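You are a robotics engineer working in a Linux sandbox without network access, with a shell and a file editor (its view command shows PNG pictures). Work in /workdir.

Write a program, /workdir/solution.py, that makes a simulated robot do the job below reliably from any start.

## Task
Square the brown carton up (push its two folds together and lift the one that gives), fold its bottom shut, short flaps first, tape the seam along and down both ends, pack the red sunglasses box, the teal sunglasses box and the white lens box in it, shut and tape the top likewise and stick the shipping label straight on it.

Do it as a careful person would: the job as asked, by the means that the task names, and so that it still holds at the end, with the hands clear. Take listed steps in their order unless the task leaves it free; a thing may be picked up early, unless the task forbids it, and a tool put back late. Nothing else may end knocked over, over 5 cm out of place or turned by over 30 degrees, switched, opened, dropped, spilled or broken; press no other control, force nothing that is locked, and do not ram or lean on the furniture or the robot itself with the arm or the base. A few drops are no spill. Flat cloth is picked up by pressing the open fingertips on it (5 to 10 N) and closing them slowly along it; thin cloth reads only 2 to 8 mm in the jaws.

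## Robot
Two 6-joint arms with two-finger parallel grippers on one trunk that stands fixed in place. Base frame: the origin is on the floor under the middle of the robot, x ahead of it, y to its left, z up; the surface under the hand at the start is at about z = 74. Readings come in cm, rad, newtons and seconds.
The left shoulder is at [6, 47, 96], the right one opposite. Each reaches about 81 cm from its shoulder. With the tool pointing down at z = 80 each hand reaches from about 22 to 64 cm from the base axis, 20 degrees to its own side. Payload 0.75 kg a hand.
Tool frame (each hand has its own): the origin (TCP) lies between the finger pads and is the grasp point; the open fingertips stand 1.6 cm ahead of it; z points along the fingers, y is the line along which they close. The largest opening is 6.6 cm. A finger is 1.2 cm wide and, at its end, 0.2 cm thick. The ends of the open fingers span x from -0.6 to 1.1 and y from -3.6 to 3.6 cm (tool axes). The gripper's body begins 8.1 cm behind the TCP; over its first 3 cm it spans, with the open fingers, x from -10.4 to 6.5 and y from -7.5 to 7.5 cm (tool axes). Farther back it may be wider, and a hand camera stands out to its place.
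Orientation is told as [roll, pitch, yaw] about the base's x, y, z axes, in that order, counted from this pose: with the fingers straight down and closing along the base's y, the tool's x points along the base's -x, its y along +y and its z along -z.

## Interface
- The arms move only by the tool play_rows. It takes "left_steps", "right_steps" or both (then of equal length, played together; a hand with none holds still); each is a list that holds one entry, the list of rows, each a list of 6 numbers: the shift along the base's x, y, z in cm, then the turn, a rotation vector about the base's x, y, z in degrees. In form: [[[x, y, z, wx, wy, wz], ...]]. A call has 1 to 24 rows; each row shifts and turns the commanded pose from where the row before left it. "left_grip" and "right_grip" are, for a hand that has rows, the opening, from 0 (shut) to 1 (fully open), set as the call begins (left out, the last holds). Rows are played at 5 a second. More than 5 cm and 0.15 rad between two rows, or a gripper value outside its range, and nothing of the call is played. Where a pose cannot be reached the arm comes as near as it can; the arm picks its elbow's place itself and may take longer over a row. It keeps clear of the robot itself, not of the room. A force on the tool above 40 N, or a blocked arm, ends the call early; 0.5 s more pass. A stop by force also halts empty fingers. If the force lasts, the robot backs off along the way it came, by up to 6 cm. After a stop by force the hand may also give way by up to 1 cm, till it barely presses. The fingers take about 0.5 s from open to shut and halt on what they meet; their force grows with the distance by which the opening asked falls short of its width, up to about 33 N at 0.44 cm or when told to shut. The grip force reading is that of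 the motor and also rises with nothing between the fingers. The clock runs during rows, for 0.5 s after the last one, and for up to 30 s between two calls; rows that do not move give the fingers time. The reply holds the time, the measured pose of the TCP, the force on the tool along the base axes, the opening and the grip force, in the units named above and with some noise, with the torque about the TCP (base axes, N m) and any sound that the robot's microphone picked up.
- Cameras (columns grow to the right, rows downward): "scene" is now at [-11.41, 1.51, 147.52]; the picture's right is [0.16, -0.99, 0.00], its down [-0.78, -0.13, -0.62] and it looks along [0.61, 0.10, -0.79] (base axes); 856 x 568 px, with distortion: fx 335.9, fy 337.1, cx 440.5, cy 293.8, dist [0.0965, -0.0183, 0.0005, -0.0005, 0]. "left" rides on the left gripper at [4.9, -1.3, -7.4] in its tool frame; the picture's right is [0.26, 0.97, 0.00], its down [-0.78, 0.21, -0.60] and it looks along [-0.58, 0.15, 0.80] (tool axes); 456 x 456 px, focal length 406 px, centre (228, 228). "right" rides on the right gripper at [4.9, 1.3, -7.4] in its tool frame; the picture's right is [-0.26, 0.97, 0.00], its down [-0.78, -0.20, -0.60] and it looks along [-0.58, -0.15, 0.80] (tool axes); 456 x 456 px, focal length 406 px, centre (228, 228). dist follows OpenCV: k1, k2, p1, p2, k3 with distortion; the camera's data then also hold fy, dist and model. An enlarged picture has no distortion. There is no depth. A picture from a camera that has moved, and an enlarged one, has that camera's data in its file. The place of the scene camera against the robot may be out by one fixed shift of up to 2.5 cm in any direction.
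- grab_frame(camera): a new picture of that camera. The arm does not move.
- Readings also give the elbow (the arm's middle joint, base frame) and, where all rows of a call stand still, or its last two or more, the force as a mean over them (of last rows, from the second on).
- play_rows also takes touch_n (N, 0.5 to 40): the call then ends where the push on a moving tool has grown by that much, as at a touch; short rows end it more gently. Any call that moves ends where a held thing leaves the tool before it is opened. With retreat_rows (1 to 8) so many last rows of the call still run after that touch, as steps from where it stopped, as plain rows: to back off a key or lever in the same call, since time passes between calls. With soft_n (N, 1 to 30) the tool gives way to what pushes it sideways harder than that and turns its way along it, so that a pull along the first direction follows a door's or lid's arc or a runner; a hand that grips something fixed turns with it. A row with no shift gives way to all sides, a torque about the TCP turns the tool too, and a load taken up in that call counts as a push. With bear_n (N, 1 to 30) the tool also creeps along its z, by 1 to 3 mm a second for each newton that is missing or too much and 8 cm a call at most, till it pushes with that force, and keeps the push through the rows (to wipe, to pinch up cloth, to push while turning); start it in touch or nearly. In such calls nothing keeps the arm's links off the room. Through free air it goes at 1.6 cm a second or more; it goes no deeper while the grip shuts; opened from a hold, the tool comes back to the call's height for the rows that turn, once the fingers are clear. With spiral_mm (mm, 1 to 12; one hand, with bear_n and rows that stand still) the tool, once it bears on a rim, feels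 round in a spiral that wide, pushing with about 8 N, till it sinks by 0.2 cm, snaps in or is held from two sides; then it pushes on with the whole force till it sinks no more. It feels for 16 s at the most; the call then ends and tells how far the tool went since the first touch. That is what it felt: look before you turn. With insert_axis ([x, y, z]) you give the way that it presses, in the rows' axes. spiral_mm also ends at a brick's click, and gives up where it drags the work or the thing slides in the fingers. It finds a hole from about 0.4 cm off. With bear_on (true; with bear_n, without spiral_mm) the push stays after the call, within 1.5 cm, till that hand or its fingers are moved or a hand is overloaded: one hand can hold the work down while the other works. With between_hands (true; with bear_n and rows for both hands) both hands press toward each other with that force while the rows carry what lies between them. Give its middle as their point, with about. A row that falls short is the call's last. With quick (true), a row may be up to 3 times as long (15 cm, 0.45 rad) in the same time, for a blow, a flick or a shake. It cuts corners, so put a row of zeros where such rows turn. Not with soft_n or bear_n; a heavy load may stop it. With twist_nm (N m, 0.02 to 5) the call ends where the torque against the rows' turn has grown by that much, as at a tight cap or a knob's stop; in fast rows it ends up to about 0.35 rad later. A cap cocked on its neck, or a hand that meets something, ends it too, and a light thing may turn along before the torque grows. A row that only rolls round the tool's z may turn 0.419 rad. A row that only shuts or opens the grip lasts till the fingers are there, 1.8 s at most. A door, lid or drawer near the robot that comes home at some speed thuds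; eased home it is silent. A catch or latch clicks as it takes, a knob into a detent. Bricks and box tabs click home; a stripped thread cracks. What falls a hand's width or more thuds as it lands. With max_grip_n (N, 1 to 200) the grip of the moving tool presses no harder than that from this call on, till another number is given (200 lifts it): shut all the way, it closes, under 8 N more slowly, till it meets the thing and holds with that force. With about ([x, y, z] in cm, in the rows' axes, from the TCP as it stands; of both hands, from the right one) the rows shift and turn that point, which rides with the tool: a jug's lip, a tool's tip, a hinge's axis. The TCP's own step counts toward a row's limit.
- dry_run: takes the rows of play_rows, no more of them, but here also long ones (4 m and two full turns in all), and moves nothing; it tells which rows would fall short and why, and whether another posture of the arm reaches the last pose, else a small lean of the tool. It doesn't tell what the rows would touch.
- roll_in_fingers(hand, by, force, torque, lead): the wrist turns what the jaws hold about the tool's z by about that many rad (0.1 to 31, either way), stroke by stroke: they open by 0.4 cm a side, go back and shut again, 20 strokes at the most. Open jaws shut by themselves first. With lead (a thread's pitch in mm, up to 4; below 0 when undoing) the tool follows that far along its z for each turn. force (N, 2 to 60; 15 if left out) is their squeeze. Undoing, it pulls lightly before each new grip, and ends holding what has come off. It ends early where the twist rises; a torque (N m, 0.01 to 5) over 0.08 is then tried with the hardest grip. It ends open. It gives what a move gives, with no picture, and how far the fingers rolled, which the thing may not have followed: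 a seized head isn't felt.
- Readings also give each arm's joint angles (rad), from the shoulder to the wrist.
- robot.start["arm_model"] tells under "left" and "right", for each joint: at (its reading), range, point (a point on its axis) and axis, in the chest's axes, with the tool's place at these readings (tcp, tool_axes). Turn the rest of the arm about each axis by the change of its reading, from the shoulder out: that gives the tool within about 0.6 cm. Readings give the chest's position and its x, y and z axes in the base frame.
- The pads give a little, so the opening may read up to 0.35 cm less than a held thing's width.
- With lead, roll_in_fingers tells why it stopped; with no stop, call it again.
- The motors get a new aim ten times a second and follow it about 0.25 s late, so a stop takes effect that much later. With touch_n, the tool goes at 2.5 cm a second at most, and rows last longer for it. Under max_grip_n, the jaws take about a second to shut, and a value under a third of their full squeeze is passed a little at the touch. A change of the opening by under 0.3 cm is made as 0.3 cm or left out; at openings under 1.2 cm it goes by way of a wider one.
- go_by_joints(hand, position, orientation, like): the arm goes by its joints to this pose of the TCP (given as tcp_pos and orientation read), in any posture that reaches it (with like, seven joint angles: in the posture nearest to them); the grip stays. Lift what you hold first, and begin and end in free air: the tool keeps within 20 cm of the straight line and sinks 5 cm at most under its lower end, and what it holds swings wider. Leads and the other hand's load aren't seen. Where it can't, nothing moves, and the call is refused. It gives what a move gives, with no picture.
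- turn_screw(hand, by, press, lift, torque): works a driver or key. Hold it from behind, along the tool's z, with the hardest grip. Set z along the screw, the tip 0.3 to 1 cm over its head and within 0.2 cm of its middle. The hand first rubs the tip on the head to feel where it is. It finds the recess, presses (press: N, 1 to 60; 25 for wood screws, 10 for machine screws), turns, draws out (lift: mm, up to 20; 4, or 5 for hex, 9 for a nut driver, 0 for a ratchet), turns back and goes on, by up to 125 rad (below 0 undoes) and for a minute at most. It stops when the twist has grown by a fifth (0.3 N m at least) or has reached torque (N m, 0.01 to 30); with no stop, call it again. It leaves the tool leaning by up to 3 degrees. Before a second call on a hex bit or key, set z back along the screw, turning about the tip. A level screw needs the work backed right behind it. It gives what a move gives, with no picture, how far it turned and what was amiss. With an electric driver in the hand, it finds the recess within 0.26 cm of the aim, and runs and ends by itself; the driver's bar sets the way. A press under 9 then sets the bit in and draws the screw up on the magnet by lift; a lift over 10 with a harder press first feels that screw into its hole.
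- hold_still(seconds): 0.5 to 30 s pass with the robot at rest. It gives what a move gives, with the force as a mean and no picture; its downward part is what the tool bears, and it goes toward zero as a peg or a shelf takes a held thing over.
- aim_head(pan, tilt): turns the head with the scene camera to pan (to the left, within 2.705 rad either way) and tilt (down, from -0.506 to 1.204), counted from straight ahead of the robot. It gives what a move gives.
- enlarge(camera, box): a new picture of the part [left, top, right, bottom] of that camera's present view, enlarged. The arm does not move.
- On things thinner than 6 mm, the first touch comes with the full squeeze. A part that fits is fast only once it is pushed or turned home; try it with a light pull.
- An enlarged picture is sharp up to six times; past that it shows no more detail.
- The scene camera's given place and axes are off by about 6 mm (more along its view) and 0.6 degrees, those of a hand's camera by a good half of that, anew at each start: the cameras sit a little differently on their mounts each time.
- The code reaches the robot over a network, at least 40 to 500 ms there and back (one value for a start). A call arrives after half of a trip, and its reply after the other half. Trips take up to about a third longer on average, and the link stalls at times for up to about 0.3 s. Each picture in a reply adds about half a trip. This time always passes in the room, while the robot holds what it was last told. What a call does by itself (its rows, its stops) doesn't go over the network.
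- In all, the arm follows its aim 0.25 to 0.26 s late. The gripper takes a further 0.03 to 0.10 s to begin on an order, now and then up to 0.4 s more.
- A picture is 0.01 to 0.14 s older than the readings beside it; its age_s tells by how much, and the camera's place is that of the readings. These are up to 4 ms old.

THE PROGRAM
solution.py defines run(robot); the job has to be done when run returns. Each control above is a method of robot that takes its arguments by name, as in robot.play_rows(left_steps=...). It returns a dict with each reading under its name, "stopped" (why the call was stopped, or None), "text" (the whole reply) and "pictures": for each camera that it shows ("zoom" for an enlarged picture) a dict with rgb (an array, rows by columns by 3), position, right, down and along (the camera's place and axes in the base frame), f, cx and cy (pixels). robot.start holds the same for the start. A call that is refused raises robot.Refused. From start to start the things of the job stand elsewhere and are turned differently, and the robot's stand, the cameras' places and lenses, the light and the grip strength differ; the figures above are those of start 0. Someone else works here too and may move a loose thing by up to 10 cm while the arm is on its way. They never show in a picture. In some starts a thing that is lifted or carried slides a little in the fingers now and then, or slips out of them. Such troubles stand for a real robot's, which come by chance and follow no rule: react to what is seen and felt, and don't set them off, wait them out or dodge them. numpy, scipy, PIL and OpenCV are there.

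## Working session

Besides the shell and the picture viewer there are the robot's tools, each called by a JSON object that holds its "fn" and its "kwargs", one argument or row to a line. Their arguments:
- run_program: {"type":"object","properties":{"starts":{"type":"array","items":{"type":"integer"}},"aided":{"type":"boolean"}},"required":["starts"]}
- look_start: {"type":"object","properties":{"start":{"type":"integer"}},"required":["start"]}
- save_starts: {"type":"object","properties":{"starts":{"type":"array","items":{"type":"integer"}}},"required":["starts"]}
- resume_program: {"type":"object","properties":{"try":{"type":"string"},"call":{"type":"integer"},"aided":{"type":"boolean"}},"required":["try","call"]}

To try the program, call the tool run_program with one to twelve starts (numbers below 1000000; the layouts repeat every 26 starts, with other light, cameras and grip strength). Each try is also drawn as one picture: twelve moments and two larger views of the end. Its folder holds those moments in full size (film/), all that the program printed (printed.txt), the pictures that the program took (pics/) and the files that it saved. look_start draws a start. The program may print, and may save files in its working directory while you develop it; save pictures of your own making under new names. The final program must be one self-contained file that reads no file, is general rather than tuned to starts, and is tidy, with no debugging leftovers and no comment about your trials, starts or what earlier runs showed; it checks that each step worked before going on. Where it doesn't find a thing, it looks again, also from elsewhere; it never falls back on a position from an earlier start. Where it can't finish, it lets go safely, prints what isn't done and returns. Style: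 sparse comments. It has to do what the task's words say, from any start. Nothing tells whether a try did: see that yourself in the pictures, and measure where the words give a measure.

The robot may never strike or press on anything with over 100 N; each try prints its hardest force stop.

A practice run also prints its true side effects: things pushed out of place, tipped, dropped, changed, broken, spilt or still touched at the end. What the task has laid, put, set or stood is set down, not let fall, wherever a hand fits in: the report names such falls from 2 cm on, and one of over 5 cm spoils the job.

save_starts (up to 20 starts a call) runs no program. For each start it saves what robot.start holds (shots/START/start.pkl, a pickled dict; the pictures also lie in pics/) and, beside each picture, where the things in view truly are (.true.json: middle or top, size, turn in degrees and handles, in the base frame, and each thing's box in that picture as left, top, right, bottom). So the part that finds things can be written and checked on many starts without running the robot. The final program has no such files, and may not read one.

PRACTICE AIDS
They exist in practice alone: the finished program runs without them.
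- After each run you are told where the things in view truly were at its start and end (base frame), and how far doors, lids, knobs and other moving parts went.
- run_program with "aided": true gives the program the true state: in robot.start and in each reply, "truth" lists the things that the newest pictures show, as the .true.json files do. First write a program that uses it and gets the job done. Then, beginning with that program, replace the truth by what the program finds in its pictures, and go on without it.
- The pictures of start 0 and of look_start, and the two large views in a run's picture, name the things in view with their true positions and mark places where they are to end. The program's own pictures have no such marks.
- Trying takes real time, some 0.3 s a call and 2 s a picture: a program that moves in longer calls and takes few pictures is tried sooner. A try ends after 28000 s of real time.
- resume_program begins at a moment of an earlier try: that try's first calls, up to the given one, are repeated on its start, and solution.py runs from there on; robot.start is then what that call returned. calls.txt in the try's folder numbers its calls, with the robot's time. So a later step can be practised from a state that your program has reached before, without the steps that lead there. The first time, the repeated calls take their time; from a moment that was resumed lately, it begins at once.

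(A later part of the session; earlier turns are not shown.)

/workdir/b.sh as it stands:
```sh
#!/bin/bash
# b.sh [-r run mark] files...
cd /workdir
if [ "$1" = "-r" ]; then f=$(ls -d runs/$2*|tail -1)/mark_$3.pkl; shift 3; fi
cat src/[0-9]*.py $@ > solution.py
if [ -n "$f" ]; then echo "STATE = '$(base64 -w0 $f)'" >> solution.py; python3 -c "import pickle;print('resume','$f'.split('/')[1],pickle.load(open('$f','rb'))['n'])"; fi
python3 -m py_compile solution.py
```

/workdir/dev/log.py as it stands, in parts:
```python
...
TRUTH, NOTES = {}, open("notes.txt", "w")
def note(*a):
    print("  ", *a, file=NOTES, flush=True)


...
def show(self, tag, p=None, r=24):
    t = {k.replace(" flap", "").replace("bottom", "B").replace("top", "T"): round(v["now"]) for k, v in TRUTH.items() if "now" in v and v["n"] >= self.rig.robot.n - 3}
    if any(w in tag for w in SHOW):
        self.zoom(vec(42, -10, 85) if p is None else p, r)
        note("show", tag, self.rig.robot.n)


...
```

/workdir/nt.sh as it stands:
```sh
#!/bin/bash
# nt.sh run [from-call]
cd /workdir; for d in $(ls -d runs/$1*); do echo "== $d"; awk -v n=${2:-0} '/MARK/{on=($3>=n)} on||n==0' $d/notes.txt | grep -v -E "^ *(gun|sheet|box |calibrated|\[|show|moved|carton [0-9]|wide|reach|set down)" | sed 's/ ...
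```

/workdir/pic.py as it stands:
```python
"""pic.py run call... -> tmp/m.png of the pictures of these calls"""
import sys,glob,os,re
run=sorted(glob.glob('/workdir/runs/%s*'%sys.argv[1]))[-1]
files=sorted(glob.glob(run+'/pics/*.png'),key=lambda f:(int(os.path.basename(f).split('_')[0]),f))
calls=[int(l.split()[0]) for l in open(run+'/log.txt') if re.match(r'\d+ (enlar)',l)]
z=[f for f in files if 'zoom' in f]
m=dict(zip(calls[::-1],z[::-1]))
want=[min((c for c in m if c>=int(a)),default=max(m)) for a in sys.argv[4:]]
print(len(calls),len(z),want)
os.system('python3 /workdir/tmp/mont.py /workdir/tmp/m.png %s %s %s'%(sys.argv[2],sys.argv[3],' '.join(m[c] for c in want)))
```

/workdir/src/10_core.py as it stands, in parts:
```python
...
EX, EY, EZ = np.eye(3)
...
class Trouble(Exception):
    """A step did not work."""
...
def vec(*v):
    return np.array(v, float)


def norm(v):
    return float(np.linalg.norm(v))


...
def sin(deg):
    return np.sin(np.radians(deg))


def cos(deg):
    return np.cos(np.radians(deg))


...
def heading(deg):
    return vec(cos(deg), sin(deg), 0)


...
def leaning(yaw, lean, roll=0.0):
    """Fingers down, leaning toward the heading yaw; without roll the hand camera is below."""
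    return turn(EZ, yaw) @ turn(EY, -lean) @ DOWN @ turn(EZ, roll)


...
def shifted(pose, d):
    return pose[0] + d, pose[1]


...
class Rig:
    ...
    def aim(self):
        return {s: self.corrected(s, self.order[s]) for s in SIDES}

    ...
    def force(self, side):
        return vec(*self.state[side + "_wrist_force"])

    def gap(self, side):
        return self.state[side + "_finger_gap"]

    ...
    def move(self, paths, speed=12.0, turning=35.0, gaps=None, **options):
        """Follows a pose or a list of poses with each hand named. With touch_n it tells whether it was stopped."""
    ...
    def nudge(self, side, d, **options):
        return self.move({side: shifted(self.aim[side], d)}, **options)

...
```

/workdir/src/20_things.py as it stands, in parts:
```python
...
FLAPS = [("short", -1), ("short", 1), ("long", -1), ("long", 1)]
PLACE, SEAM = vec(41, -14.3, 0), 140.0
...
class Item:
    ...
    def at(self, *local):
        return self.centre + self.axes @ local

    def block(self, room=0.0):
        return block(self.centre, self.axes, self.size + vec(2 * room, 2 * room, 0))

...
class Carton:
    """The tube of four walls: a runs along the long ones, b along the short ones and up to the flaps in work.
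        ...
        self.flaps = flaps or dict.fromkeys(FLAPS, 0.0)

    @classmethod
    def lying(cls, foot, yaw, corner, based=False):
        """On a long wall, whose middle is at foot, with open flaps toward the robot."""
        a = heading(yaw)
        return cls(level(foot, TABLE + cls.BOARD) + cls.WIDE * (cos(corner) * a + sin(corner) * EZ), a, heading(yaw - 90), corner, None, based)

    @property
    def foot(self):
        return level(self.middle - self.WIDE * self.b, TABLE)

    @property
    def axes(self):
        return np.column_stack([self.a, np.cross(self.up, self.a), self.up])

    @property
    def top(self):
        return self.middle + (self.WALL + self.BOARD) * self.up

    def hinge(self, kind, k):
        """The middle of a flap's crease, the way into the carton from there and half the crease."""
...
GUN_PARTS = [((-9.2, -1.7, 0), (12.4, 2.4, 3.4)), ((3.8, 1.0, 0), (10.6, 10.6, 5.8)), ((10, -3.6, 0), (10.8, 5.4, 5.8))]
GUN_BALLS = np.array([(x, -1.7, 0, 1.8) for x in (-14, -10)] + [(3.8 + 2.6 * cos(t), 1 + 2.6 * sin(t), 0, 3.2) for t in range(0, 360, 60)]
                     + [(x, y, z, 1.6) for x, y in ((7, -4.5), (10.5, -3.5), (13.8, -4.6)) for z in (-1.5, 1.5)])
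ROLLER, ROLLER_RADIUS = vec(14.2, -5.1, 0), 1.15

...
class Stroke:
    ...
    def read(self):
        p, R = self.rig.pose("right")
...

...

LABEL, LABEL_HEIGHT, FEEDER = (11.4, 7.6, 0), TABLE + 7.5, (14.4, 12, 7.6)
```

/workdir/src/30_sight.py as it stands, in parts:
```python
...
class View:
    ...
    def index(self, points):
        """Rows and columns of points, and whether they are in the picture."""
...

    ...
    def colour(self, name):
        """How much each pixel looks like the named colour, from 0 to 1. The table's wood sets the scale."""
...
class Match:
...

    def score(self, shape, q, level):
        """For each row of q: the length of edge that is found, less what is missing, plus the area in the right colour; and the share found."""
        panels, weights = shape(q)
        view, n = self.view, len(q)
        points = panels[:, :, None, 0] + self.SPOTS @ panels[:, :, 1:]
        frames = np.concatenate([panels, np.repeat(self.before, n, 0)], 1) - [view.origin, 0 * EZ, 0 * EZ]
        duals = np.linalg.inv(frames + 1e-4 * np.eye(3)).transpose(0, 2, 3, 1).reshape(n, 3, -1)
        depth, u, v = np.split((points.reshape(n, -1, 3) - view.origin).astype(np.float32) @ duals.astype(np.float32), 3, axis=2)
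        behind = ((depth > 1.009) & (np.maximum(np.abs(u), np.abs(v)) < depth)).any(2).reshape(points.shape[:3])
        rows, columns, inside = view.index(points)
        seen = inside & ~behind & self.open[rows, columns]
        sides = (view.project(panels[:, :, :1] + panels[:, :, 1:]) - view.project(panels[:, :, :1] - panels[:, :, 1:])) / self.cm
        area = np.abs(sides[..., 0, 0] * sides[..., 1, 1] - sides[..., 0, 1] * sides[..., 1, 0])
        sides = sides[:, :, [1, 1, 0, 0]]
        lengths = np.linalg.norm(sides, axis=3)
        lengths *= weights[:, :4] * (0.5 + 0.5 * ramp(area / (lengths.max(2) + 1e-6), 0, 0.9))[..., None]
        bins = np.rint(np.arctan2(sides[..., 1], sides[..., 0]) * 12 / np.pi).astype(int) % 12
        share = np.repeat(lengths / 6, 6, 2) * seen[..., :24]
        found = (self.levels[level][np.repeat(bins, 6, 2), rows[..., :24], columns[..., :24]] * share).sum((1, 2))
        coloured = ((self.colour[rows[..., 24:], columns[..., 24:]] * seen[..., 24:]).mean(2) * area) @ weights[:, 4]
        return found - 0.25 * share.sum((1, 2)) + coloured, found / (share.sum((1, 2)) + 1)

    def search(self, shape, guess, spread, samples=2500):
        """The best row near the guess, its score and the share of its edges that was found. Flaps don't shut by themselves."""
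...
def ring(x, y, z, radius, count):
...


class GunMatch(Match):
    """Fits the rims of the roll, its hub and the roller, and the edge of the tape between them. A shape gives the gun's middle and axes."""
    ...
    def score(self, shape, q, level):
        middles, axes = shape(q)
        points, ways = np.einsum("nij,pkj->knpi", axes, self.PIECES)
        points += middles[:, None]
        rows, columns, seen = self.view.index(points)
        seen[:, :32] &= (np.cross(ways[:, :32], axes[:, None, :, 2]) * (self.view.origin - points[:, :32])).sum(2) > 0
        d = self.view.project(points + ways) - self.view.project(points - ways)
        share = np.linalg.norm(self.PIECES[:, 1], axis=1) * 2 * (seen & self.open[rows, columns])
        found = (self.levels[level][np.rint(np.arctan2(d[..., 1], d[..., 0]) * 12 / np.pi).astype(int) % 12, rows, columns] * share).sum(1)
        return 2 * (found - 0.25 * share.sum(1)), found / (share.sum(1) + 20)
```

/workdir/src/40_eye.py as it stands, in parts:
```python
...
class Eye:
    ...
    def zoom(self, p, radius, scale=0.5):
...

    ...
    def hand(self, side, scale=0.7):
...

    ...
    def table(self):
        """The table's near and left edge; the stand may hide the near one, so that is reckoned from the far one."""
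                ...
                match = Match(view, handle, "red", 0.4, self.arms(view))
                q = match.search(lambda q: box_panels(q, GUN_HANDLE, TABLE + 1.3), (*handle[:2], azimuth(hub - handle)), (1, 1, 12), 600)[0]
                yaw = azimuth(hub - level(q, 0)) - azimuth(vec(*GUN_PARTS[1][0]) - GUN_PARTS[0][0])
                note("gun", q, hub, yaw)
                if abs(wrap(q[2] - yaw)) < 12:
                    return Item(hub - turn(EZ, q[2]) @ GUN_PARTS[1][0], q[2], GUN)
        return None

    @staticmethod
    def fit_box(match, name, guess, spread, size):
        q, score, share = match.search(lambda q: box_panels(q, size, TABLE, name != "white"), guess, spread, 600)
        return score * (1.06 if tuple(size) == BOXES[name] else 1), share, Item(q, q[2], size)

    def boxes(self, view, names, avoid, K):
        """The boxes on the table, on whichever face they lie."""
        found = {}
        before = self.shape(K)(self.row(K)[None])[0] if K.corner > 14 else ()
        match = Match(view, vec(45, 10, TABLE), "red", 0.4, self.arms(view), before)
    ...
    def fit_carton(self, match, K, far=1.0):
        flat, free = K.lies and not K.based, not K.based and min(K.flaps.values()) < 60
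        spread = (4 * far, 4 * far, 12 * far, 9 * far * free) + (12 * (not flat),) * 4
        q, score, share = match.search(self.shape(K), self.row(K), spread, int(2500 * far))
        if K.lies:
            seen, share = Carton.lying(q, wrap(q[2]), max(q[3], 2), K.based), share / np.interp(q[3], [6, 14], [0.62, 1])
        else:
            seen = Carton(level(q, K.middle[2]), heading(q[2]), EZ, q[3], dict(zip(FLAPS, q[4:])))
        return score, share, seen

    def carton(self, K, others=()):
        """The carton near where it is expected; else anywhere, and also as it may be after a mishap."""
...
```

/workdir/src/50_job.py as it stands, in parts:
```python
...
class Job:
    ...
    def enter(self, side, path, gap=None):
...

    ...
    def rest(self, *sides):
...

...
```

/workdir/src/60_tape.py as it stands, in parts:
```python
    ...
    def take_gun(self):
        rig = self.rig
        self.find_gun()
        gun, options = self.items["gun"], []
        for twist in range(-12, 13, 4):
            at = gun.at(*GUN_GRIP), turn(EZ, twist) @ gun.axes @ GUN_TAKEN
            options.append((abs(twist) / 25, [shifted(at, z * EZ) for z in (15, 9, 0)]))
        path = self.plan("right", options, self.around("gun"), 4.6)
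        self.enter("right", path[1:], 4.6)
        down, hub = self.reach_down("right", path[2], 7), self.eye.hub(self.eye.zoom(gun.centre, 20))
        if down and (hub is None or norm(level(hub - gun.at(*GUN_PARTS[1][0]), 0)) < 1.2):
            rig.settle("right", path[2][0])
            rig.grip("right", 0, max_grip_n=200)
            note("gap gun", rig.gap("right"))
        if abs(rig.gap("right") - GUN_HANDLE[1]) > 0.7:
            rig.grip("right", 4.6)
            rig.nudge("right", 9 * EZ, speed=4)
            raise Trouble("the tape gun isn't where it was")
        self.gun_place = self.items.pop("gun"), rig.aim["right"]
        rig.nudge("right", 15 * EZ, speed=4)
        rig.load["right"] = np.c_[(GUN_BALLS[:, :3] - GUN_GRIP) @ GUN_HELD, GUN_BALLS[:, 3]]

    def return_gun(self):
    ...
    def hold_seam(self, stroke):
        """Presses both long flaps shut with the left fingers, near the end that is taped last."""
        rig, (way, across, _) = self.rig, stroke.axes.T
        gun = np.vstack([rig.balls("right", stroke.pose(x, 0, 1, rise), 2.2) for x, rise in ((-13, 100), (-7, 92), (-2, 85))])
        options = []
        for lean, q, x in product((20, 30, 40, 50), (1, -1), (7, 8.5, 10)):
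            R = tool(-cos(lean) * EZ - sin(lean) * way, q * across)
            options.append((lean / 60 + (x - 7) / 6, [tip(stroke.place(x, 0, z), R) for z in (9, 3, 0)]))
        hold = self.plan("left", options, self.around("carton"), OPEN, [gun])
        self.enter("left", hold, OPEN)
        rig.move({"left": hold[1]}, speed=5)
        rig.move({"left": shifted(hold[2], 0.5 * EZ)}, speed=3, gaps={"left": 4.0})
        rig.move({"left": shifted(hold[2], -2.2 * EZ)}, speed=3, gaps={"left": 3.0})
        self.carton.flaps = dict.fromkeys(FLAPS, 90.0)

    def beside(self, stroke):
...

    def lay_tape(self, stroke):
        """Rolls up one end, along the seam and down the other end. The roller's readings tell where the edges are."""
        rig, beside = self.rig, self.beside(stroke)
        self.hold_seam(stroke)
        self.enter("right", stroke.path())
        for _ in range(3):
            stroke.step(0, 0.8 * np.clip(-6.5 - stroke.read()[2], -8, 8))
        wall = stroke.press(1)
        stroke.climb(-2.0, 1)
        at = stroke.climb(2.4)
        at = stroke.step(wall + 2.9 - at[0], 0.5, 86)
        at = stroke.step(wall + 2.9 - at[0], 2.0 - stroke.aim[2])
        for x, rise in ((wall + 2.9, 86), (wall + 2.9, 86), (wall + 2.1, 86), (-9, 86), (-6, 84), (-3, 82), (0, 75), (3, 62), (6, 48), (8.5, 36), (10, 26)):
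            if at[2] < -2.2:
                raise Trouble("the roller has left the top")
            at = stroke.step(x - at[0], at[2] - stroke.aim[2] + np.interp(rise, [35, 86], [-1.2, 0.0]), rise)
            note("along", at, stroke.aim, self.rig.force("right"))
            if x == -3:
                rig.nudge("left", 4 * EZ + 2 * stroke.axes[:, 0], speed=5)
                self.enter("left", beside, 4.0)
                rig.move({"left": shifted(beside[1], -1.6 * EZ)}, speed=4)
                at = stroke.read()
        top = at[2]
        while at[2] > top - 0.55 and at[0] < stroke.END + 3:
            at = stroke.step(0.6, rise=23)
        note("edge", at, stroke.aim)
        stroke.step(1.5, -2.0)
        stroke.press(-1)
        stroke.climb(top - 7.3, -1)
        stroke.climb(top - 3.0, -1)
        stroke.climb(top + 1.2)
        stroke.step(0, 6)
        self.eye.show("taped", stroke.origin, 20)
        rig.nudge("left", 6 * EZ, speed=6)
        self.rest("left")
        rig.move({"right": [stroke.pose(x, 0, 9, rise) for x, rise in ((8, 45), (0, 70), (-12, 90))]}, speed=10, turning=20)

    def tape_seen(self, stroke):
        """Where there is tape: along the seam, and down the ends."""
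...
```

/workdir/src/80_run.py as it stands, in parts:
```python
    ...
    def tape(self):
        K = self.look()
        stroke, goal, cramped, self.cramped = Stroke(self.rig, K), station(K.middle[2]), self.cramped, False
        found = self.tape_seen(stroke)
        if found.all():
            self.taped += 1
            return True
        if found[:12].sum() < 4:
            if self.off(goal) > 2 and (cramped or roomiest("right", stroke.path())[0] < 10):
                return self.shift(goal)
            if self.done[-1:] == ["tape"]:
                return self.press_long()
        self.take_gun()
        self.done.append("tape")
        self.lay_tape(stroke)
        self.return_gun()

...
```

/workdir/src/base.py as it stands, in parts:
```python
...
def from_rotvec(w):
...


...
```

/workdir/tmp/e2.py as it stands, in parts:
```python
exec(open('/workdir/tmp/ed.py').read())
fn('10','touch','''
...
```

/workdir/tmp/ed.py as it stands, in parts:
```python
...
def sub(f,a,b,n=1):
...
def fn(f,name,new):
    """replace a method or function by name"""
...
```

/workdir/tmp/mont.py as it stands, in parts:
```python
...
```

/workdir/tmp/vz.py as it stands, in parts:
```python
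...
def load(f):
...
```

```bash
cd /workdir && cat > tmp/e1.py <<'E'
exec(open('/workdir/tmp/ed.py').read())
s=open('/workdir/src/20_things.py').read()
a=s.index('ROLLER, ROLLER_RADIUS'); b=s.index('LABEL, LABEL_HEIGHT')
s=s[:a]+'''ROLLER, ROLLER_RADIUS = vec(14.2, -5.1, 0), 1.3

# The gun's head sinks in the fingers until its handle rests against the hand.
GUN_GRIP, GUN_TAKEN, GUN_HELD = vec(-4.2, -1.7, -0.5), leaning(0, 37, 180), leaning(0, 49, 180)
GUN_HOLD = vec(-0.8, -0.3, -2, 0)


def gun_blocks(centre, axes):
    return [block(centre + axes @ at, axes, size) for at, size in GUN_PARTS]


def gun_in_hand(holds):
    """The gun's middle and axes in the tool's. A hold gives its slip along and across the handle, its swing, and how far it pries the jaws."""
    along, across, swing, pry = np.transpose(holds)
    axes = GUN_HELD.T @ Rotation.from_rotvec(np.radians(np.stack([-0.72 * pry, swing, pry], -1))).as_matrix()
    return -np.einsum("...ij,...j->...i", axes, GUN_GRIP + np.stack([along, 0.15 + 0.02 * pry, across], -1)), axes


class Stroke:
    """Leads the gun's roller along a seam by sight: x runs along the seam from its middle, y across it and z up.

    The rise is the gun's angle to the table. On the top it stands right over its roller; at the ends it gives in the jaws like a spring."""
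    END = Carton.LONG + Carton.BOARD + ROLLER_RADIUS
    FAR, TOP, NEAR, DOWN = 98, 80, 39, -6.2

    def __init__(self, eye, carton):
        way = carton.a * np.sign(carton.a @ heading(SEAM))
        self.eye, self.rig, self.origin, self.axes = eye, eye.rig, carton.top, np.column_stack([way, np.cross(EZ, way), EZ])
        self.hold, self.aim, self.at = GUN_HOLD, vec(-self.END - 3, 0, 5, self.FAR), None

    def place(self, x, y, z):
        return self.origin + self.axes @ (x, y, z)

    def pose(self, x, y, z, rise, pry=0.0):
        middle, axes = gun_in_hand([*self.hold[:3], pry])
        R = self.axes @ np.array([[-cos(rise), -sin(rise), 0], [0, 0, 1], [-sin(rise), cos(rise), 0]]) @ axes.T
        return self.place(x, y, z) - R @ (middle + axes @ ROLLER), R

    def path(self):
        e = self.END
        return [self.pose(*self.aim), self.pose(-e, 0, self.DOWN, self.FAR), *(self.pose(x, 0, 1, self.TOP) for x in (-e, -3, 4, e)),
                *(self.pose(e + 1, 0, z, self.NEAR, -9) for z in (1, self.DOWN))]

    def roller(self, pry):
        (p, R), (middle, axes) = self.rig.pose("right"), gun_in_hand([*self.hold[:3], pry])
        return (p + R @ (middle + axes @ ROLLER) - self.origin) @ self.axes

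    def look(self):
        self.hold = self.eye.gun_held(self.hold)
        self.at = self.roller(self.hold[3])

    def step(self, dx, dz, rise=None, pry=None):
        """Shifts the roller and steers it back onto the seam."""
        x, y, z, last = self.aim
        self.aim = vec(x + dx, np.clip(y - np.clip(0.6 * self.at[1], -0.6, 0.6), -2, 2), z + dz, rise or last)
        self.rig.move({"right": self.pose(*self.aim, self.hold[3] if pry is None else pry)}, speed=3.5, turning=12)
        self.look()

    def go(self, x, z, rise=None):
        for gain in (1, 0.8, 0.7, 0.7):
            self.step(gain * (x - self.at[0]), gain * (z - self.at[2]), rise)
            if norm((self.at - (x, 0, z)) / (1, 1, 1.4)) < 0.6:
                return

    def along(self, x):
        """Rolls on the top with a part of the arm's weight."""
        self.step(x - self.at[0], self.at[2] + 0.5 - self.aim[2], self.TOP)
        if self.at[2] < -1.5:
            raise Trouble("the roller has left the top")

    def wall(self, way, z):
        """Leans the roller lightly on the end wall that lies this way, and rolls up or down to z."""
        pry, up, touching = self.hold[3] + 4 * way, np.sign(z - self.at[2]), False
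        for _ in range(20):
            slack = way * (self.at - self.roller(pry))[0]
            touching = touching or slack < 0.45
            if touching and up * (z - self.at[2]) < 0.2:
                return
            if abs(self.at[0]) < self.END - 2.5:
                break
            self.step(way * np.clip(0.7 * slack, -0.5, 0.7), touching * up * np.clip(0.7 * abs(z - self.at[2]), 0.6, 1.5), pry=pry)
        raise Trouble("the roller finds no wall")


'''+s[b:]
open('/workdir/src/20_things.py','w').write(s)
sub('40','''    @staticmethod
    def fit_box''','''    def gun_held(self, hold):
        """How the gun sits in the right hand."""
        p, R = self.rig.pose("right")

        def shape(holds):
            middles, axes = gun_in_hand(holds)
            return p + middles @ R.T, R @ axes

        middle, axes = shape(hold)
        view = self.zoom(middle + axes @ (7, -1, 0), 14)
        match = GunMatch(view, middle, "orange", 0, np.zeros(view.rgb.shape[:2], bool))
        hold, _, self.share = match.search(shape, hold, (0.8, 0.5, 5, 6))
        if self.share < 0.35:
            raise Trouble("the tape gun isn't to be seen in the hand")
        return hold

    @staticmethod
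    def fit_box''')
sub('40','''        flat, free = K.lies and not K.based, not K.based and min(K.flaps.values()) < 60
        spread = (4 * far, 4 * far, 12 * far, 9 * far * free) + (12 * (not flat),) * 4''','''        fixed, free = K.sealed or K.lies and not K.based, not K.based and min(K.flaps.values()) < 60
        spread = (4 * far, 4 * far, 12 * far, 9 * far * free) + (12 * (not fixed),) * 4''')
sub('20','''    @property
    def axes(self):''','''    @property
    def sealed(self):
        return all(angle == 90 for angle in self.flaps.values())

    @property
    def axes(self):''')
sub('60','''        rig.load["right"] = np.c_[(GUN_BALLS[:, :3] - GUN_GRIP) @ GUN_HELD, GUN_BALLS[:, 3]]''','''        middle, axes = gun_in_hand(GUN_HOLD)
        rig.load["right"] = np.c_[middle + GUN_BALLS[:, :3] @ axes.T, GUN_BALLS[:, 3]]''')
sub('60','''stroke.pose(x, 0, 1, rise), 2.2) for x, rise in ((-13, 100), (-7, 92), (-2, 85))])''','''stroke.pose(x, 0, 1, stroke.TOP), 2.2) for x in (-13, -7, -2)])''')
sub('60','''        self.carton.flaps = dict.fromkeys(FLAPS, 90.0)
''','''        self.carton.flaps = dict.fromkeys(FLAPS, 89.0)
''')
fn('60','lay_tape','''
    def lay_tape(self, stroke):
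        """Rolls up one end, along the seam and down the other end."""
        rig, beside, end = self.rig, self.beside(stroke), stroke.END
        self.hold_seam(stroke)
        self.enter("right", stroke.path())
        stroke.look()
        stroke.go(-end - 2, stroke.DOWN)
        stroke.wall(1, -0.2)
        stroke.step(0, 3.5)
        stroke.go(-10.6, 2.8, stroke.TOP)
        for x in (-10.8, -10.8, -11.3, -8, -5.5, -3):
            stroke.along(x)
        self.carton.flaps = dict.fromkeys(FLAPS, 90.0)
        rig.nudge("left", 4 * EZ + 2 * stroke.axes[:, 0], speed=5)
        self.enter("left", beside, 4.0)
        rig.move({"left": shifted(beside[1], -1.6 * EZ)}, speed=4)
        for x in (0, 3, 6, 9, 11, 11.5):
            stroke.along(x)
        stroke.step(0, 4.5)
        stroke.go(end + 1.5, 2, stroke.NEAR)
        stroke.go(end + 1.5, -0.4)
        stroke.wall(-1, stroke.DOWN)
        stroke.step(2.5, 0)
        stroke.step(0, 14)
        self.eye.show("taped", stroke.origin, 20)
        rig.nudge("left", 6 * EZ, speed=6)
        self.rest("left")
        rig.move({"right": [stroke.pose(x, 0, 9, rise) for x, rise in ((8, 45), (0, 70), (-12, 90))]}, speed=10, turning=20)
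''')
sub('80','Stroke(self.rig, K)','Stroke(self.eye, K)')
E
python3 tmp/e1.py
cat > dev/x.py <<'E'
_look=Stroke.look
def slook(self):
    _look(self); t=TRUTH.get("red tape gun",{})
    p,R=self.rig.pose("right"); z=np.degrees((R@gun_in_hand(self.hold)[1])[:,2]@self.axes)
    note("S",self.rig.robot.n,"at",self.at.round(1),"aim",self.aim.round(1),"hold",self.hold.round(1),"tilt",z[[0,2]].round(),(self.rig.force("right")@self.axes).round(),self.rig.gap("right"),round(self.eye.share,2))
Stroke.look=slook
_lay=Job.lay_tape
def lay(self,s):
    _lay(self,s); self.return_gun(); K=self.look(); self.tape_seen(Stroke(self.eye,K))
    raise SystemExit
Job.lay_tape=lay
TROUBLES=0
E
./b.sh -r 083_start3 461 dev/log.py dev/x.py
```

```text
resume 083_start3 461
```

{"fn": "resume_program", "kwargs": {
  "try": "083_start3",
  "call": 461
}}

```text
start 3: the program ran to its end; ended at 1124 s after 71 calls; force stops 0; side effects: parcel back bottom is still touched; parcel front bottom is still touched; parcel gun is still touched; picture: runs/086_start3/film.png
truly, at the start (base frame, cm): brown carton middle [36.1, -19.7, 74.2], turned -96.0 degrees; red sunglasses box middle [41.6, 1.4, 76.1], turned -11.0 degrees; brown carton inside top [31.7, -19.2, 82.8], turned -96.0 degrees; teal sunglasses box middle [32.8, 22.2, 76.1], turned 84.0 degrees; white lens box middle [60.5, -5.2, 76.0], turned 81.0 degrees; shipping label middle [50.1, 18.3, 81.5], turned -101.0 degrees; brown carton left wall middle [36.5, -16.2, 74.9], turned to 2.0 degrees (shut 90.0, open 0.0); brown carton left top flap middle [45.4, -17.2, 74.9], turned to 0.0 degrees (shut 90.0, open 0.0); brown carton left bottom flap middle [27.6, -15.2, 74.9], turned to 0.0 degrees (shut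 90.0, open 0.0); brown carton front top flap middle [45.4, -20.7, 74.2], turned to 0.0 degrees (shut 90.0, open 0.0); brown carton front bottom flap middle [26.8, -18.6, 74.2], turned to 0.0 degrees (shut 90.0, open 0.0); brown carton back wall middle [34.2, -36.6, 75.2], turned to 178.0 degrees (shut 90.0, open 0.0); brown carton back top flap middle [43.6, -37.6, 75.2], turned to 0.0 degrees (shut 90.0, open 0.0); brown carton back bottom flap middle [24.9, -35.5, 75.2], turned to 0.0 degrees (shut 90.0, open 0.0); label feeder middle [52.7, 17.8, 77.7], turned -101.0 degrees; carton leaflet middle [76.3, -23.7, 87.3], turned -88.0 degrees
truly, at the end (base frame, cm): brown carton middle [32.5, -16.9, 87.6], turned -42.0 degrees; red sunglasses box middle [50.4, 31.3, 76.1], turned 2.0 degrees; brown carton inside top [38.2, -10.4, 92.1], turned -42.0 degrees; teal sunglasses box middle [30.2, 31.2, 76.1], turned 2.0 degrees; white lens box middle [27.0, 19.6, 76.0], turned 112.0 degrees; brown carton left bottom flap middle [32.4, -5.3, 92.3], turned to 90.0 degrees (shut 90.0, open 0.0); brown carton left wall middle [29.3, -2.4, 87.6], turned to 88.8 degrees (shut 90.0, open 0.0); red tape gun middle [57.4, -19.9, 119.0], turned 42.0 degrees; brown carton front bottom flap middle [35.3, -13.7, 92.7], turned to 89.8 degrees (shut 90.0, open 0.0); brown carton back bottom flap middle [41.4, -7.4, 92.7], turned to 90.3 degrees (shut 90.0, open 0.0); brown carton back wall middle [44.3, -4.2, 87.6], turned to 91.2 degrees (shut 90.0, open 0.0); brown carton right bottom flap middle [44.3, -15.7, 92.3], turned to 90.0 degrees (shut 90.0, open 0.0); brown carton left top flap middle [29.2, -2.3, 78.7], turned to -1.1 degrees (shut 90.0, open 0.0); brown carton front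 top flap middle [32.5, -16.8, 78.3], turned to 1.7 degrees (shut 90.0, open 0.0); brown carton right wall middle [47.5, -18.6, 87.6], turned to 88.8 degrees (shut 90.0, open 0.0); brown carton right top flap middle [47.4, -18.6, 78.7], turned to 1.2 degrees (shut 90.0, open 0.0)
truly, parts that move: brown carton left wall turns from 90 (shut) to 0 (open) degrees: 2 at the start, 2 to 89.2 on the way, 88.8 at the end; brown carton left top flap turns from 90 (shut) to 0 (open) degrees: 0 at the start, -1.1 to 0 on the way, -1.1 at the end; brown carton left bottom flap turns from 90 (shut) to 0 (open) degrees: 0 at the start, 0 to 90 on the way, 90 at the end; brown carton front top flap turns from 90 (shut) to 0 (open) degrees: 0 at the start, 0 to 1.8 on the way, 1.7 at the end; brown carton front bottom flap turns from 90 (shut) to 0 (open) degrees: 0 at the start, 0 to 89.9 on the way, 89.8 at the end; brown carton back wall turns from 90 (shut) to 0 (open) degrees: 178 at the start, 90.8 to 178 on the way, 91.2 at the end; brown carton back top flap turns from 90 (shut) to 0 (open) degrees: 0 at the start, 0 to 2.2 on the way, 0.4 at the end; brown carton back bottom flap turns from 90 (shut) to 0 (open) degrees: 0 at the start, 0 to 90.3 on the way, 90.3 at the end
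tape: the tape gun isn't to be seen in the hand
FAILED tape the bottom the tape gun isn't to be seen in the hand
cpu 13
```

```bash
cd /workdir && ./nt.sh 086 | cut -c1-200; cat runs/086*/printed.txt | tail
```

```text
== runs/086_start3
@462 LOOK 465 z88 [38.1 -10.2 -42.6 89.5 85.9 86.8 52.6 55.6] | truth None None {}
 tape [0 0 0 0 0 0 0 0 0 0 0 0 0 0]
 plan right 1.29 
 gap gun 2.18
 plan left 2.0 
 plan left 2.0 
 S 28 at [-16.2 0 3.8] aim [-16.7 0 5 98] hold [-0.9 -0.5 -0.5 -1.5] tilt [2 0] [2 4 -6] 2.18 0.74
 S 30 at [-16.3 0.9 -7.8] aim [-16.1 -0 -5 98] hold [-0.9 -0.6 0.2 -0.8] tilt [-0 3] [-3 -4 -3] 2.18 0.62
 S 32 at [-15.3 0.3 -6] aim [-15.7 -0.6 -3.7 98] hold [-0.9 -0.6 0.2 -1] tilt [1 3] [1 2 -5] 2.18 0.63
 S 34 at [-13.9 -0.1 -5.4] aim [-15 -0.7 -3.7 98] hold [-0.9 -0.6 0.1 -0.5] tilt [3 3] [1 2 -5] 2.18 0.64
 S 36 at [-13.7 -0 -5.6] aim [-14.3 -0.7 -3.7 98] hold [-0.9 -0.6 0.1 -0.8] tilt [3 3] [-4 -3 -4] 2.18 0.64
 S 38 at [-13.6 0.3 -6.4] aim [-13.6 -0.7 -3.7 98] hold [-1 -0.6 -0.4 -0.2] tilt [2 4] [-6 -4 -3] 2.21 0.63
 S 40 at [-13.2 0.3 -6.3] aim [-12.9 -0.9 -3.7 98] hold [-0.8 -0.6 -0.7 0] tilt [2 4] [-6 -4 -3] 2.24 0.61
 S 42 at [-12.9 0.2 -6.4] aim [-12.2 -1 -3.7 98] hold [-0.7 -0.7 -0.8 1] tilt [1 4] [-7 -4 -3] 2.29 0.6
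 S 44 at [-12.5 -0 -6.4] aim [-11.8 -1.1 -3.7 98] hold [-0.6 -0.8 -0.8 1] tilt [1 4] [-6 -5 -4] 2.29 0.59
 S 46 at [-12.4 -0.1 -6.4] aim [-11.3 -1.1 -3.7 98] hold [-0.5 -0.8 -0.6 1.6] tilt [0 3] [-7 -4 -3] 2.34 0.6
 S 48 at [-12.2 0.2 -5.5] aim [-11 -1 -2.2 98] hold [-0.3 -0.9 -0.7 1.3] tilt [1 4] [-5 0 -6] 2.37 0.6
 S 50 at [-24.7 -4.6 -3.5] aim [-10.7 -1.2 -0.7 98] hold [0.4 0.6 5.3 44.8] tilt [-29 5] [-6 -0 -7] 2.37 0.49
 S 52 at [-24.1 -0.6 -2.5] aim [-11.2 -0.6 0.8 98] hold [0.8 0.8 3.7 43.6] tilt [-29 10] [-5 -2 -6] 2.37 0.49
 S 54 at [-23.7 -0.4 -1.2] aim [-11.7 -0.2 2.3 98] hold [1.3 0.3 5.8 42.7] tilt [-28 7] [-3 -2 -5] 2.37 0.47
 S 56 at [-22.2 0.4 0.9] aim [-12.2 0 3 98] hold [1.5 0.1 5.7 36.9] tilt [-25 5] [-2 4 -7] 2.37 0.41
 S 58 at [-16 1.3 2.3] aim [-12.2 -0.2 6.5 98] hold [0 -3.9 16.9 46.4] tilt [-4 -8] [2 4 -5] 2.18 0.38
 S 60 at [-17.1 -7.5 6.3] aim [-6.7 -0.8 7.1 80] hold [-1.5 -1.3 29.8 76] tilt [-23 -1] [1 4 -6] 2.18 0.48
 S 62 at [-13.2 -3.7 2.9] aim [-1.5 -0.2 4.3 80] hold [-1.8 -1.4 37.3 111.3] tilt [-28 7] [-2 -6 -2] 2.18 0.52
 S 64 at [-10.5 -1.9 2.7] aim [0.3 0.4 4.3 80] hold [-1.7 -1.8 44.2 142.2] tilt [-25 5] [-2 -4 -3] 2.18 0.43
 S 66 at [-10.7 -2.1 2.3] aim [0.3 1 4.3 80] hold [-1.8 -1.4 42.8 177.8] tilt [-29 6] [-2 -4 -3] 2.18 0.51
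 S 68 at [7.5 0.8 3.9] aim [0.1 1.6 2.8 80] hold [-0.9 -1.1 28.7 161.3] tilt [8 6] [-1 -3 -3] 2.18 0.36
 TROUBLE 71 the tape gun isn't to be seen in the hand
tape: the tape gun isn't to be seen in the hand
FAILED tape the bottom the tape gun isn't to be seen in the hand
cpu 13
```

```bash
cd /workdir && cat > tmp/e1.py <<'E'
exec(open('/workdir/tmp/ed.py').read())
fn('20','roller','''
    @property
    def at(self):
        (p, R), (middle, axes) = self.rig.pose("right"), gun_in_hand(self.hold)
        return (p + R @ (middle + axes @ ROLLER) - self.origin) @ self.axes
''')
fn('20','look','''
    def look(self):
        self.hold = self.eye.gun_held(self.hold)
''')
sub('20',', self.aim, self.at = GUN_HOLD, vec(-self.END - 3, 0, 5, self.FAR), None',', self.aim = GUN_HOLD, vec(-self.END - 3, 0, 5, self.FAR)')
fn('20','step','''
    def step(self, dx, dz, rise=None):
        """Shifts the roller and steers it back onto the seam."""
        x, y, z, last = self.aim
        self.aim = vec(x + dx, np.clip(y - np.clip(0.6 * self.at[1], -0.6, 0.6), -2, 2), z + dz, rise or last)
        self.rig.move({"right": self.pose(*self.aim, self.hold[3])}, speed=3.5, turning=12)
        if rise:
            self.look()
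''')
fn('20','wall','''
    def wall(self, way, z):
        """Leans on the end wall that lies this way until the jaws begin to give, and rolls up or down to z."""
        gap, up = self.rig.gap("right"), np.sign(z - self.at[2])
        for _ in range(12):
            if self.rig.gap("right") < gap + 0.07 and abs(self.at[0]) > self.END - 2:
                self.step(0.5 * way, 0)
        x = self.at[0]
        for _ in range(12):
            if up * (z - self.at[2]) > 0.2:
                self.step(0.5 * (x - self.at[0]), up * np.clip(0.7 * abs(z - self.at[2]), 0.6, 1.5))
''')
sub('30','''        return 2 * (found - 0.25 * share.sum(1)), found / (share.sum(1) + 20)''','''        rows, columns, inside = self.view.index(middles[:, None] + self.HUB @ axes.transpose(0, 2, 1))
        return 2 * (found - 0.25 * share.sum(1)) + (self.colour[rows, columns] + 2).sum(1), found / (share.sum(1) + 20)''')
sub('30','''
    def score(self, shape, q, level):
        middles''','''    HUB = np.array(ring(3.8, 1, 2.4, 2.6, 12))[:, 0]

    def score(self, shape, q, level):
        middles''')
sub('30','rows, columns, inside = self.view.index(middles[','rows, columns, _ = self.view.index(middles[')
sub('30','(self.colour[rows, columns] + 2).sum(1)','self.colour[rows, columns].sum(1)')
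sub('40','GunMatch(view, middle, "orange", 0,','GunMatch(view, middle, "red", 2,')
sub('40','if self.share < 0.35:','if self.share < 0.4 or np.abs(hold[2:]).max() > 25:')
sub('60','stroke.go(end + 1.5, -0.4)','stroke.go(end + 1.5, 0, stroke.NEAR)')
sub('60','stroke.wall(-1, stroke.DOWN)','stroke.wall(-1, stroke.DOWN + 0.7)')
E
python3 tmp/e1.py
cat > dev/x.py <<'E'
_step=Stroke.step
def sstep(self,*a):
    _step(self,*a); more=""
    if self.at[0]>12 and len(a)==2:
        h=self.hold; self.look(); more="seen %s %s"%(self.at.round(1),self.hold.round(1)); self.hold=h
    p,R=self.rig.pose("right"); z=np.degrees((R@gun_in_hand(self.hold)[1])[:,2]@self.axes)
    note("S",self.rig.robot.n,self.at.round(1),"aim",self.aim.round(1),"hold",self.hold.round(1),z[[0,2]].round(),(self.rig.force("right")@self.axes).round(),self.rig.gap("right"),round(self.eye.share,2),more)
Stroke.step=sstep
_lay=Job.lay_tape
def lay(self,s):
    _lay(self,s); self.return_gun(); K=self.look(); self.tape_seen(Stroke(self.eye,K))
    raise SystemExit
Job.lay_tape=lay
TROUBLES=0
E
./b.sh -r 083_start3 461 dev/log.py dev/x.py
```

```text
resume 083_start3 461
```

{"fn": "resume_program", "kwargs": {
  "try": "083_start3",
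  "call": 461
}}

```text
start 3: the program ran to its end; ended at 1222 s after 136 calls; force stops 0; side effects: none; picture: runs/087_start3/film.png
truly, at the start (base frame, cm): brown carton middle [36.1, -19.7, 74.2], turned -96.0 degrees; red sunglasses box middle [41.6, 1.4, 76.1], turned -11.0 degrees; brown carton inside top [31.7, -19.2, 82.8], turned -96.0 degrees; teal sunglasses box middle [32.8, 22.2, 76.1], turned 84.0 degrees; white lens box middle [60.5, -5.2, 76.0], turned 81.0 degrees; shipping label middle [50.1, 18.3, 81.5], turned -101.0 degrees; brown carton left wall middle [36.5, -16.2, 74.9], turned to 2.0 degrees (shut 90.0, open 0.0); brown carton left top flap middle [45.4, -17.2, 74.9], turned to 0.0 degrees (shut 90.0, open 0.0); brown carton left bottom flap middle [27.6, -15.2, 74.9], turned to 0.0 degrees (shut 90.0, open 0.0); brown carton front top flap middle [45.4, -20.7, 74.2], turned to 0.0 degrees (shut 90.0, open 0.0); brown carton front bottom flap middle [26.8, -18.6, 74.2], turned to 0.0 degrees (shut 90.0, open 0.0); brown carton back wall middle [34.2, -36.6, 75.2], turned to 178.0 degrees (shut 90.0, open 0.0); brown carton back top flap middle [43.6, -37.6, 75.2], turned to 0.0 degrees (shut 90.0, open 0.0); brown carton back bottom flap middle [24.9, -35.5, 75.2], turned to 0.0 degrees (shut 90.0, open 0.0); label feeder middle [52.7, 17.8, 77.7], turned -101.0 degrees; carton leaflet middle [76.3, -23.7, 87.3], turned -88.0 degrees
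truly, at the end (base frame, cm): brown carton middle [32.3, -16.7, 87.6], turned -42.0 degrees; red sunglasses box middle [50.4, 31.3, 76.1], turned 2.0 degrees; brown carton inside top [38.1, -10.2, 92.1], turned -42.0 degrees; teal sunglasses box middle [30.2, 31.2, 76.1], turned 2.0 degrees; white lens box middle [27.0, 19.6, 76.0], turned 112.0 degrees; shipping label middle [50.1, 18.3, 81.5], turned -101.0 degrees; red tape gun middle [48.5, -54.8, 76.9], turned -1.0 degrees; brown carton front bottom flap middle [35.2, -13.5, 92.7], turned to 90.1 degrees (shut 90.0, open 0.0); brown carton right bottom flap middle [44.2, -15.5, 92.3], turned to 90.0 degrees (shut 90.0, open 0.0); brown carton right wall middle [47.4, -18.4, 87.6], turned to 88.7 degrees (shut 90.0, open 0.0)
truly, parts that move: brown carton left wall turns from 90 (shut) to 0 (open) degrees: 2 at the start, 2 to 89.2 on the way, 88.7 at the end; brown carton left top flap turns from 90 (shut) to 0 (open) degrees: 0 at the start, -1.1 to 0 on the way, -1.1 at the end; brown carton left bottom flap turns from 90 (shut) to 0 (open) degrees: 0 at the start, 0 to 90 on the way, 90 at the end; brown carton front top flap turns from 90 (shut) to 0 (open) degrees: 0 at the start, 0 to 3.5 on the way, 1.4 at the end; brown carton front bottom flap turns from 90 (shut) to 0 (open) degrees: 0 at the start, 0 to 90.2 on the way, 90.1 at the end; brown carton back wall turns from 90 (shut) to 0 (open) degrees: 178 at the start, 90.8 to 178 on the way, 91.3 at the end; brown carton back top flap turns from 90 (shut) to 0 (open) degrees: 0 at the start, -1.9 to 2.2 on the way, -0 at the end; brown carton back bottom flap turns from 90 (shut) to 0 (open) degrees: 0 at the start, 0 to 90.3 on the way, 90.3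 at the end
```

```bash
cd /workdir && ./nt.sh 087 | cut -c1-200; cat runs/087*/printed.txt | tail
```

```text
== runs/087_start3
@462 LOOK 465 z88 [38.1 -10.2 -42.6 89.5 85.9 86.8 52.6 55.6] | truth None None {}
 tape [0 0 0 0 0 0 0 0 0 0 0 0 0 0]
 plan right 1.29 
 gap gun 2.18
 plan left 2.0 
 plan left 2.0 
 S 29 [-15.6 1.2 -7.7] aim [-15.9 0.3 -5.2 98] hold [-0.7 -0.4 1.2 -0.7] [0 3] [-3 -4 -3] 2.18 0.72 
 S 30 [-15.7 0.6 -6.2] aim [-16 -0.3 -4 98] hold [-0.7 -0.4 1.2 -0.7] [0 3] [1 2 -5] 2.18 0.72 
 S 31 [-15.7 0.1 -5.5] aim [-16 -0.6 -4 98] hold [-0.7 -0.4 1.2 -0.7] [0 2] [2 4 -5] 2.18 0.72 
 S 32 [-15.3 0 -5.5] aim [-15.5 -0.7 -4 98] hold [-0.7 -0.4 1.2 -0.7] [0 2] [-0 1 -4] 2.18 0.72 
 S 33 [-14.8 -0.1 -5.8] aim [-15 -0.7 -4 98] hold [-0.7 -0.4 1.2 -0.7] [0 3] [-1 -2 -3] 2.18 0.72 
 S 34 [-14.2 -0 -6.4] aim [-14.5 -0.7 -4 98] hold [-0.7 -0.4 1.2 -0.7] [0 3] [-3 -4 -3] 2.18 0.72 
 S 35 [-13.7 0.1 -6.8] aim [-14 -0.7 -4 98] hold [-0.7 -0.4 1.2 -0.7] [0 3] [-4 -5 -3] 2.18 0.72 
 S 36 [-13.7 0.2 -6.8] aim [-13.5 -0.7 -4 98] hold [-0.7 -0.4 1.2 -0.7] [0 3] [-4 -5 -4] 2.18 0.72 
 S 37 [-13.6 0.1 -6.9] aim [-13 -0.8 -4 98] hold [-0.7 -0.4 1.2 -0.7] [-0 3] [-5 -4 -3] 2.18 0.72 
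 S 38 [-13.4 0.1 -6.9] aim [-12.5 -0.9 -4 98] hold [-0.7 -0.4 1.2 -0.7] [-0 3] [-6 -4 -2] 2.21 0.72 
 S 39 [-13.1 0 -6.9] aim [-12 -0.9 -4 98] hold [-0.7 -0.4 1.2 -0.7] [-0 3] [-6 -5 -3] 2.21 0.72 
 S 40 [-12.8 0 -6.9] aim [-11.5 -0.9 -4 98] hold [-0.7 -0.4 1.2 -0.7] [-1 3] [-6 -5 -3] 2.24 0.72 
 S 41 [-12.4 -0 -6.9] aim [-11 -0.9 -4 98] hold [-0.7 -0.4 1.2 -0.7] [-0 3] [-6 -5 -2] 2.26 0.72 
 S 42 [-12.2 0.2 -5.9] aim [-11 -0.9 -2.5 98] hold [-0.7 -0.4 1.2 -0.7] [-0 4] [-5 0 -7] 2.26 0.72 
 S 43 [-12.2 -0 -4.2] aim [-11.1 -1 -1 98] hold [-0.7 -0.4 1.2 -0.7] [-0 4] [-3 1 -7] 2.26 0.72 
 S 44 [-12.2 -0 -2.5] aim [-11.2 -1 0.5 98] hold [-0.7 -0.4 1.2 -0.7] [-1 3] [-3 0 -6] 2.26 0.72 
 S 45 [-12.2 -0.3 -0.3] aim [-11.3 -1 2 98] hold [-0.7 -0.4 1.2 -0.7] [-0 3] [-2 1 -6] 2.26 0.72 
 S 46 [-11.2 -0.4 4.4] aim [-11.3 -0.9 5.5 98] hold [-0.7 -0.4 1.2 -0.7] [-0 2] [2 4 -7] 2.18 0.72 
 S 48 [-10.2 -0.4 1.2] aim [-10.6 -0.6 3.9 80] hold [-0.9 -0.4 1.1 -1.3] [1 3] [-1 -5 -0] 2.18 0.74 
 S 50 [-10.4 -0.1 2.6] aim [-11 -0.4 5.2 80] hold [-0.7 -0.5 1.5 -1.4] [0 3] [-0 -1 -6] 2.18 0.74 
 S 52 [-11.2 0.1 3.2] aim [-11.3 -0.3 3.1 80] hold [1 -0.6 0.2 0.7] [-1 4] [-1 -5 3] 2.18 0.43 
 S 54 [-10.6 -0.5 1.4] aim [-10.9 -0.4 3.7 80] hold [-0.6 -0.4 -0.7 -2] [2 1] [-1 -3 7] 2.18 0.76 
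 S 56 [-11.7 -0.8 0.6] aim [-11.6 -0.1 1.9 80] hold [-1.4 -0.3 0.3 0.2] [-1 -0] [1 -4 5] 2.18 0.69 
 S 58 [-7.9 0.2 0.9] aim [-7.9 0.4 1.1 80] hold [-1.1 -0.3 -0 -0.8] [1 1] [-1 -2 6] 2.18 0.73 
 S 60 [-5.9 0.2 1.1] aim [-5.5 0.3 1.4 80] hold [-0.9 -0.2 -0 -1.1] [1 1] [-2 -3 6] 2.18 0.74 
 S 62 [-2.9 0.2 1.2] aim [-2.6 0.2 1.6 80] hold [-0.8 -0.4 0 -1.2] [0 1] [-1 -2 3] 2.18 0.72 
 S 72 [0.1 0.3 1.4] aim [-0.1 -0 1.7 80] hold [-0.6 -0.4 -0.1 -1.8] [1 1] [-1 3 -3] 2.18 0.73 
 S 74 [2.2 -0.3 1] aim [2.8 -0.2 1.9 80] hold [-1.1 -0.3 0.6 -0.4] [-1 0] [-1 3 -2] 2.18 0.69 
 S 76 [6.5 0.2 1.1] aim [6.6 -0.1 1.5 80] hold [-1 -0.2 0.1 -0.4] [1 1] [-1 3 -3] 2.18 0.68 
 S 78 [9.4 0.1 1.6] aim [9.1 -0.2 1.6 80] hold [-0.5 -0.5 0.3 -1.6] [1 0] [-2 3 -1] 2.18 0.69 
 S 80 [10 -0.4 1] aim [10.7 -0.3 2.1 80] hold [-1.1 -0.1 0.1 -0.2] [-1 1] [-1 3 -2] 2.18 0.68 
 S 82 [12.2 0.1 0.3] aim [12.3 -0 1.5 80] hold [-1.5 0.1 -0.1 0.4] [-0 1] [-1 1 -4] 2.18 0.64 
 S 84 [12.2 0.2 4.9] aim [12.3 -0.1 6 80] hold [-1.5 0.1 -0.1 0.4] [0 1] [-2 4 -7] 2.18 0.67 seen [12.7 0.3 5.3] [-1.2 -0.1 -0.1 -0.8]
 S 87 [15.9 0.1 1.3] aim [15.2 -0.2 3.1 39] hold [-1.2 -0.1 0.5 -1.1] [0 0] [-5 4 -5] 2.18 0.73 
 S 89 [15.1 0.1 1.9] aim [14.6 -0.3 3.7 39] hold [-1.1 -0.2 0.9 -1.2] [-0 1] [1 -0 -4] 2.18 0.74 
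 S 91 [14.8 0.1 0.6] aim [14.6 -0.4 1.8 39] hold [-1.1 -0.3 0.8 -0.6] [-0 2] [2 -1 -3] 2.18 0.74 
 S 93 [14.4 -0.1 -0.8] aim [14.1 -0.4 1.8 39] hold [-1.1 -0.3 0.8 -0.6] [-0 2] [5 -5 -3] 2.18 0.73 seen [14.6 -0 -0.5] [-0.8 -0.5 1.2 -0.3]
 S 95 [13.9 0.1 -1.3] aim [13.6 -0.4 1.8 39] hold [-1.1 -0.3 0.8 -0.6] [0 3] [6 -6 -3] 2.18 0.73 seen [14 0.1 -1.3] [-0.9 -0.4 0.9 -0.8]
 S 97 [13.5 -0.1 -1.4] aim [13.1 -0.4 1.8 39] hold [-1.1 -0.3 0.8 -0.6] [-0 3] [7 -5 -4] 2.18 0.75 seen [13.6 0.2 -1.1] [-0.8 -0.4 0.4 -0.2]
 S 99 [13.3 -0 -1.3] aim [12.6 -0.4 1.8 39] hold [-1.1 -0.3 0.8 -0.6] [-0 2] [9 -5 -1] 2.18 0.75 seen [13.6 0.1 -1] [-0.6 -0.6 1.2 -0.4]
 S 101 [13 0 -1.3] aim [12.1 -0.4 1.8 39] hold [-1.1 -0.3 0.8 -0.6] [-0 2] [8 -6 -2] 2.21 0.75 seen [13.5 0.1 -1.4] [-0.8 -0.5 1.1 -1.6]
 S 103 [12.6 0 -1.3] aim [11.6 -0.4 1.8 39] hold [-1.1 -0.3 0.8 -0.6] [-0 2] [9 -5 -3] 2.24 0.75 seen [13.4 0.2 -1.7] [-0.9 -0.3 -0.2 -3.2]
 S 105 [12.2 -0 -1.3] aim [11.1 -0.4 1.8 39] hold [-1.1 -0.3 0.8 -0.6] [-0 2] [9 -5 -2] 2.29 0.74 seen [13.3 0.2 -2] [-0.9 -0.3 -0.6 -4.5]
 S 107 [12.1 0.2 -2.9] aim [11.1 -0.4 0.3 39] hold [-1.1 -0.3 0.8 -0.6] [-0 2] [8 -5 -2] 2.29 0.7 seen [13.3 0.2 -3.6] [-0.8 -0.3 -0.2 -4.7]
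 S 109 [12 0.2 -4.2] aim [11.2 -0.5 -1.2 39] hold [-1.1 -0.3 0.8 -0.6] [-0 2] [8 -3 -3] 2.31 0.71 seen [13.3 0.2 -5.1] [-1 -0.3 -0 -5.2]
 S 111 [12 0.1 -4.7] aim [11.3 -0.6 -2.1 39] hold [-1.1 -0.3 0.8 -0.6] [-0 2] [6 -3 -2] 2.31 0.71 seen [13.2 0.3 -5.3] [-0.8 -0.4 -0.2 -4.5]
 S 113 [12.1 0.1 -4.9] aim [11.3 -0.7 -2.7 39] hold [-1.1 -0.3 0.8 -0.6] [0 2] [3 -1 -4] 2.31 0.71 seen [13.2 0.2 -5.4] [-0.8 -0.4 0.2 -4.3]
 S 115 [12 -0.1 -5.1] aim [11.4 -0.7 -3.3 39] hold [-1.1 -0.3 0.8 -0.6] [0 1] [2 -1 -2] 2.31 0.71 seen [13.3 -0 -5.7] [-0.7 -0.5 0.4 -4.6]
 S 116 [12 -0.1 -5.6] aim [11.5 -0.7 -3.9 39] hold [-1.1 -0.3 0.8 -0.6] [0 1] [3 -1 -2] 2.31 0.71 
 S 118 [13.9 -0.2 -5.4] aim [14 -0.6 -3.9 39] hold [-1.1 -0.3 0.8 -0.6] [0 1] [-4 3 -6] 2.31 0.68 seen [15.1 -0.5 -6.2] [-0.9 -0.4 1 -4.7]
 S 120 [12.5 1.4 6.8] aim [14 -0.5 10.1 39] hold [-1.1 -0.3 0.8 -0.6] [0 1] [-4 3 -7] 2.31 0.69 seen [14.2 1.5 6.8] [-0 -0.9 1.7 -4.1]
 LOOK 596 z88 [38.1 -10.4 -42.7 89.5 90 90 90 90] | truth None None {}
 tape [1 1 1 1 1 1 1 1 1 1 1 1 0 0]
```

```bash
cd /workdir && python3 pic.py 087 3 520 89 105 113 118 120 136
```

```text
40 41 [89, 105, 113, 118, 120, 136]
```

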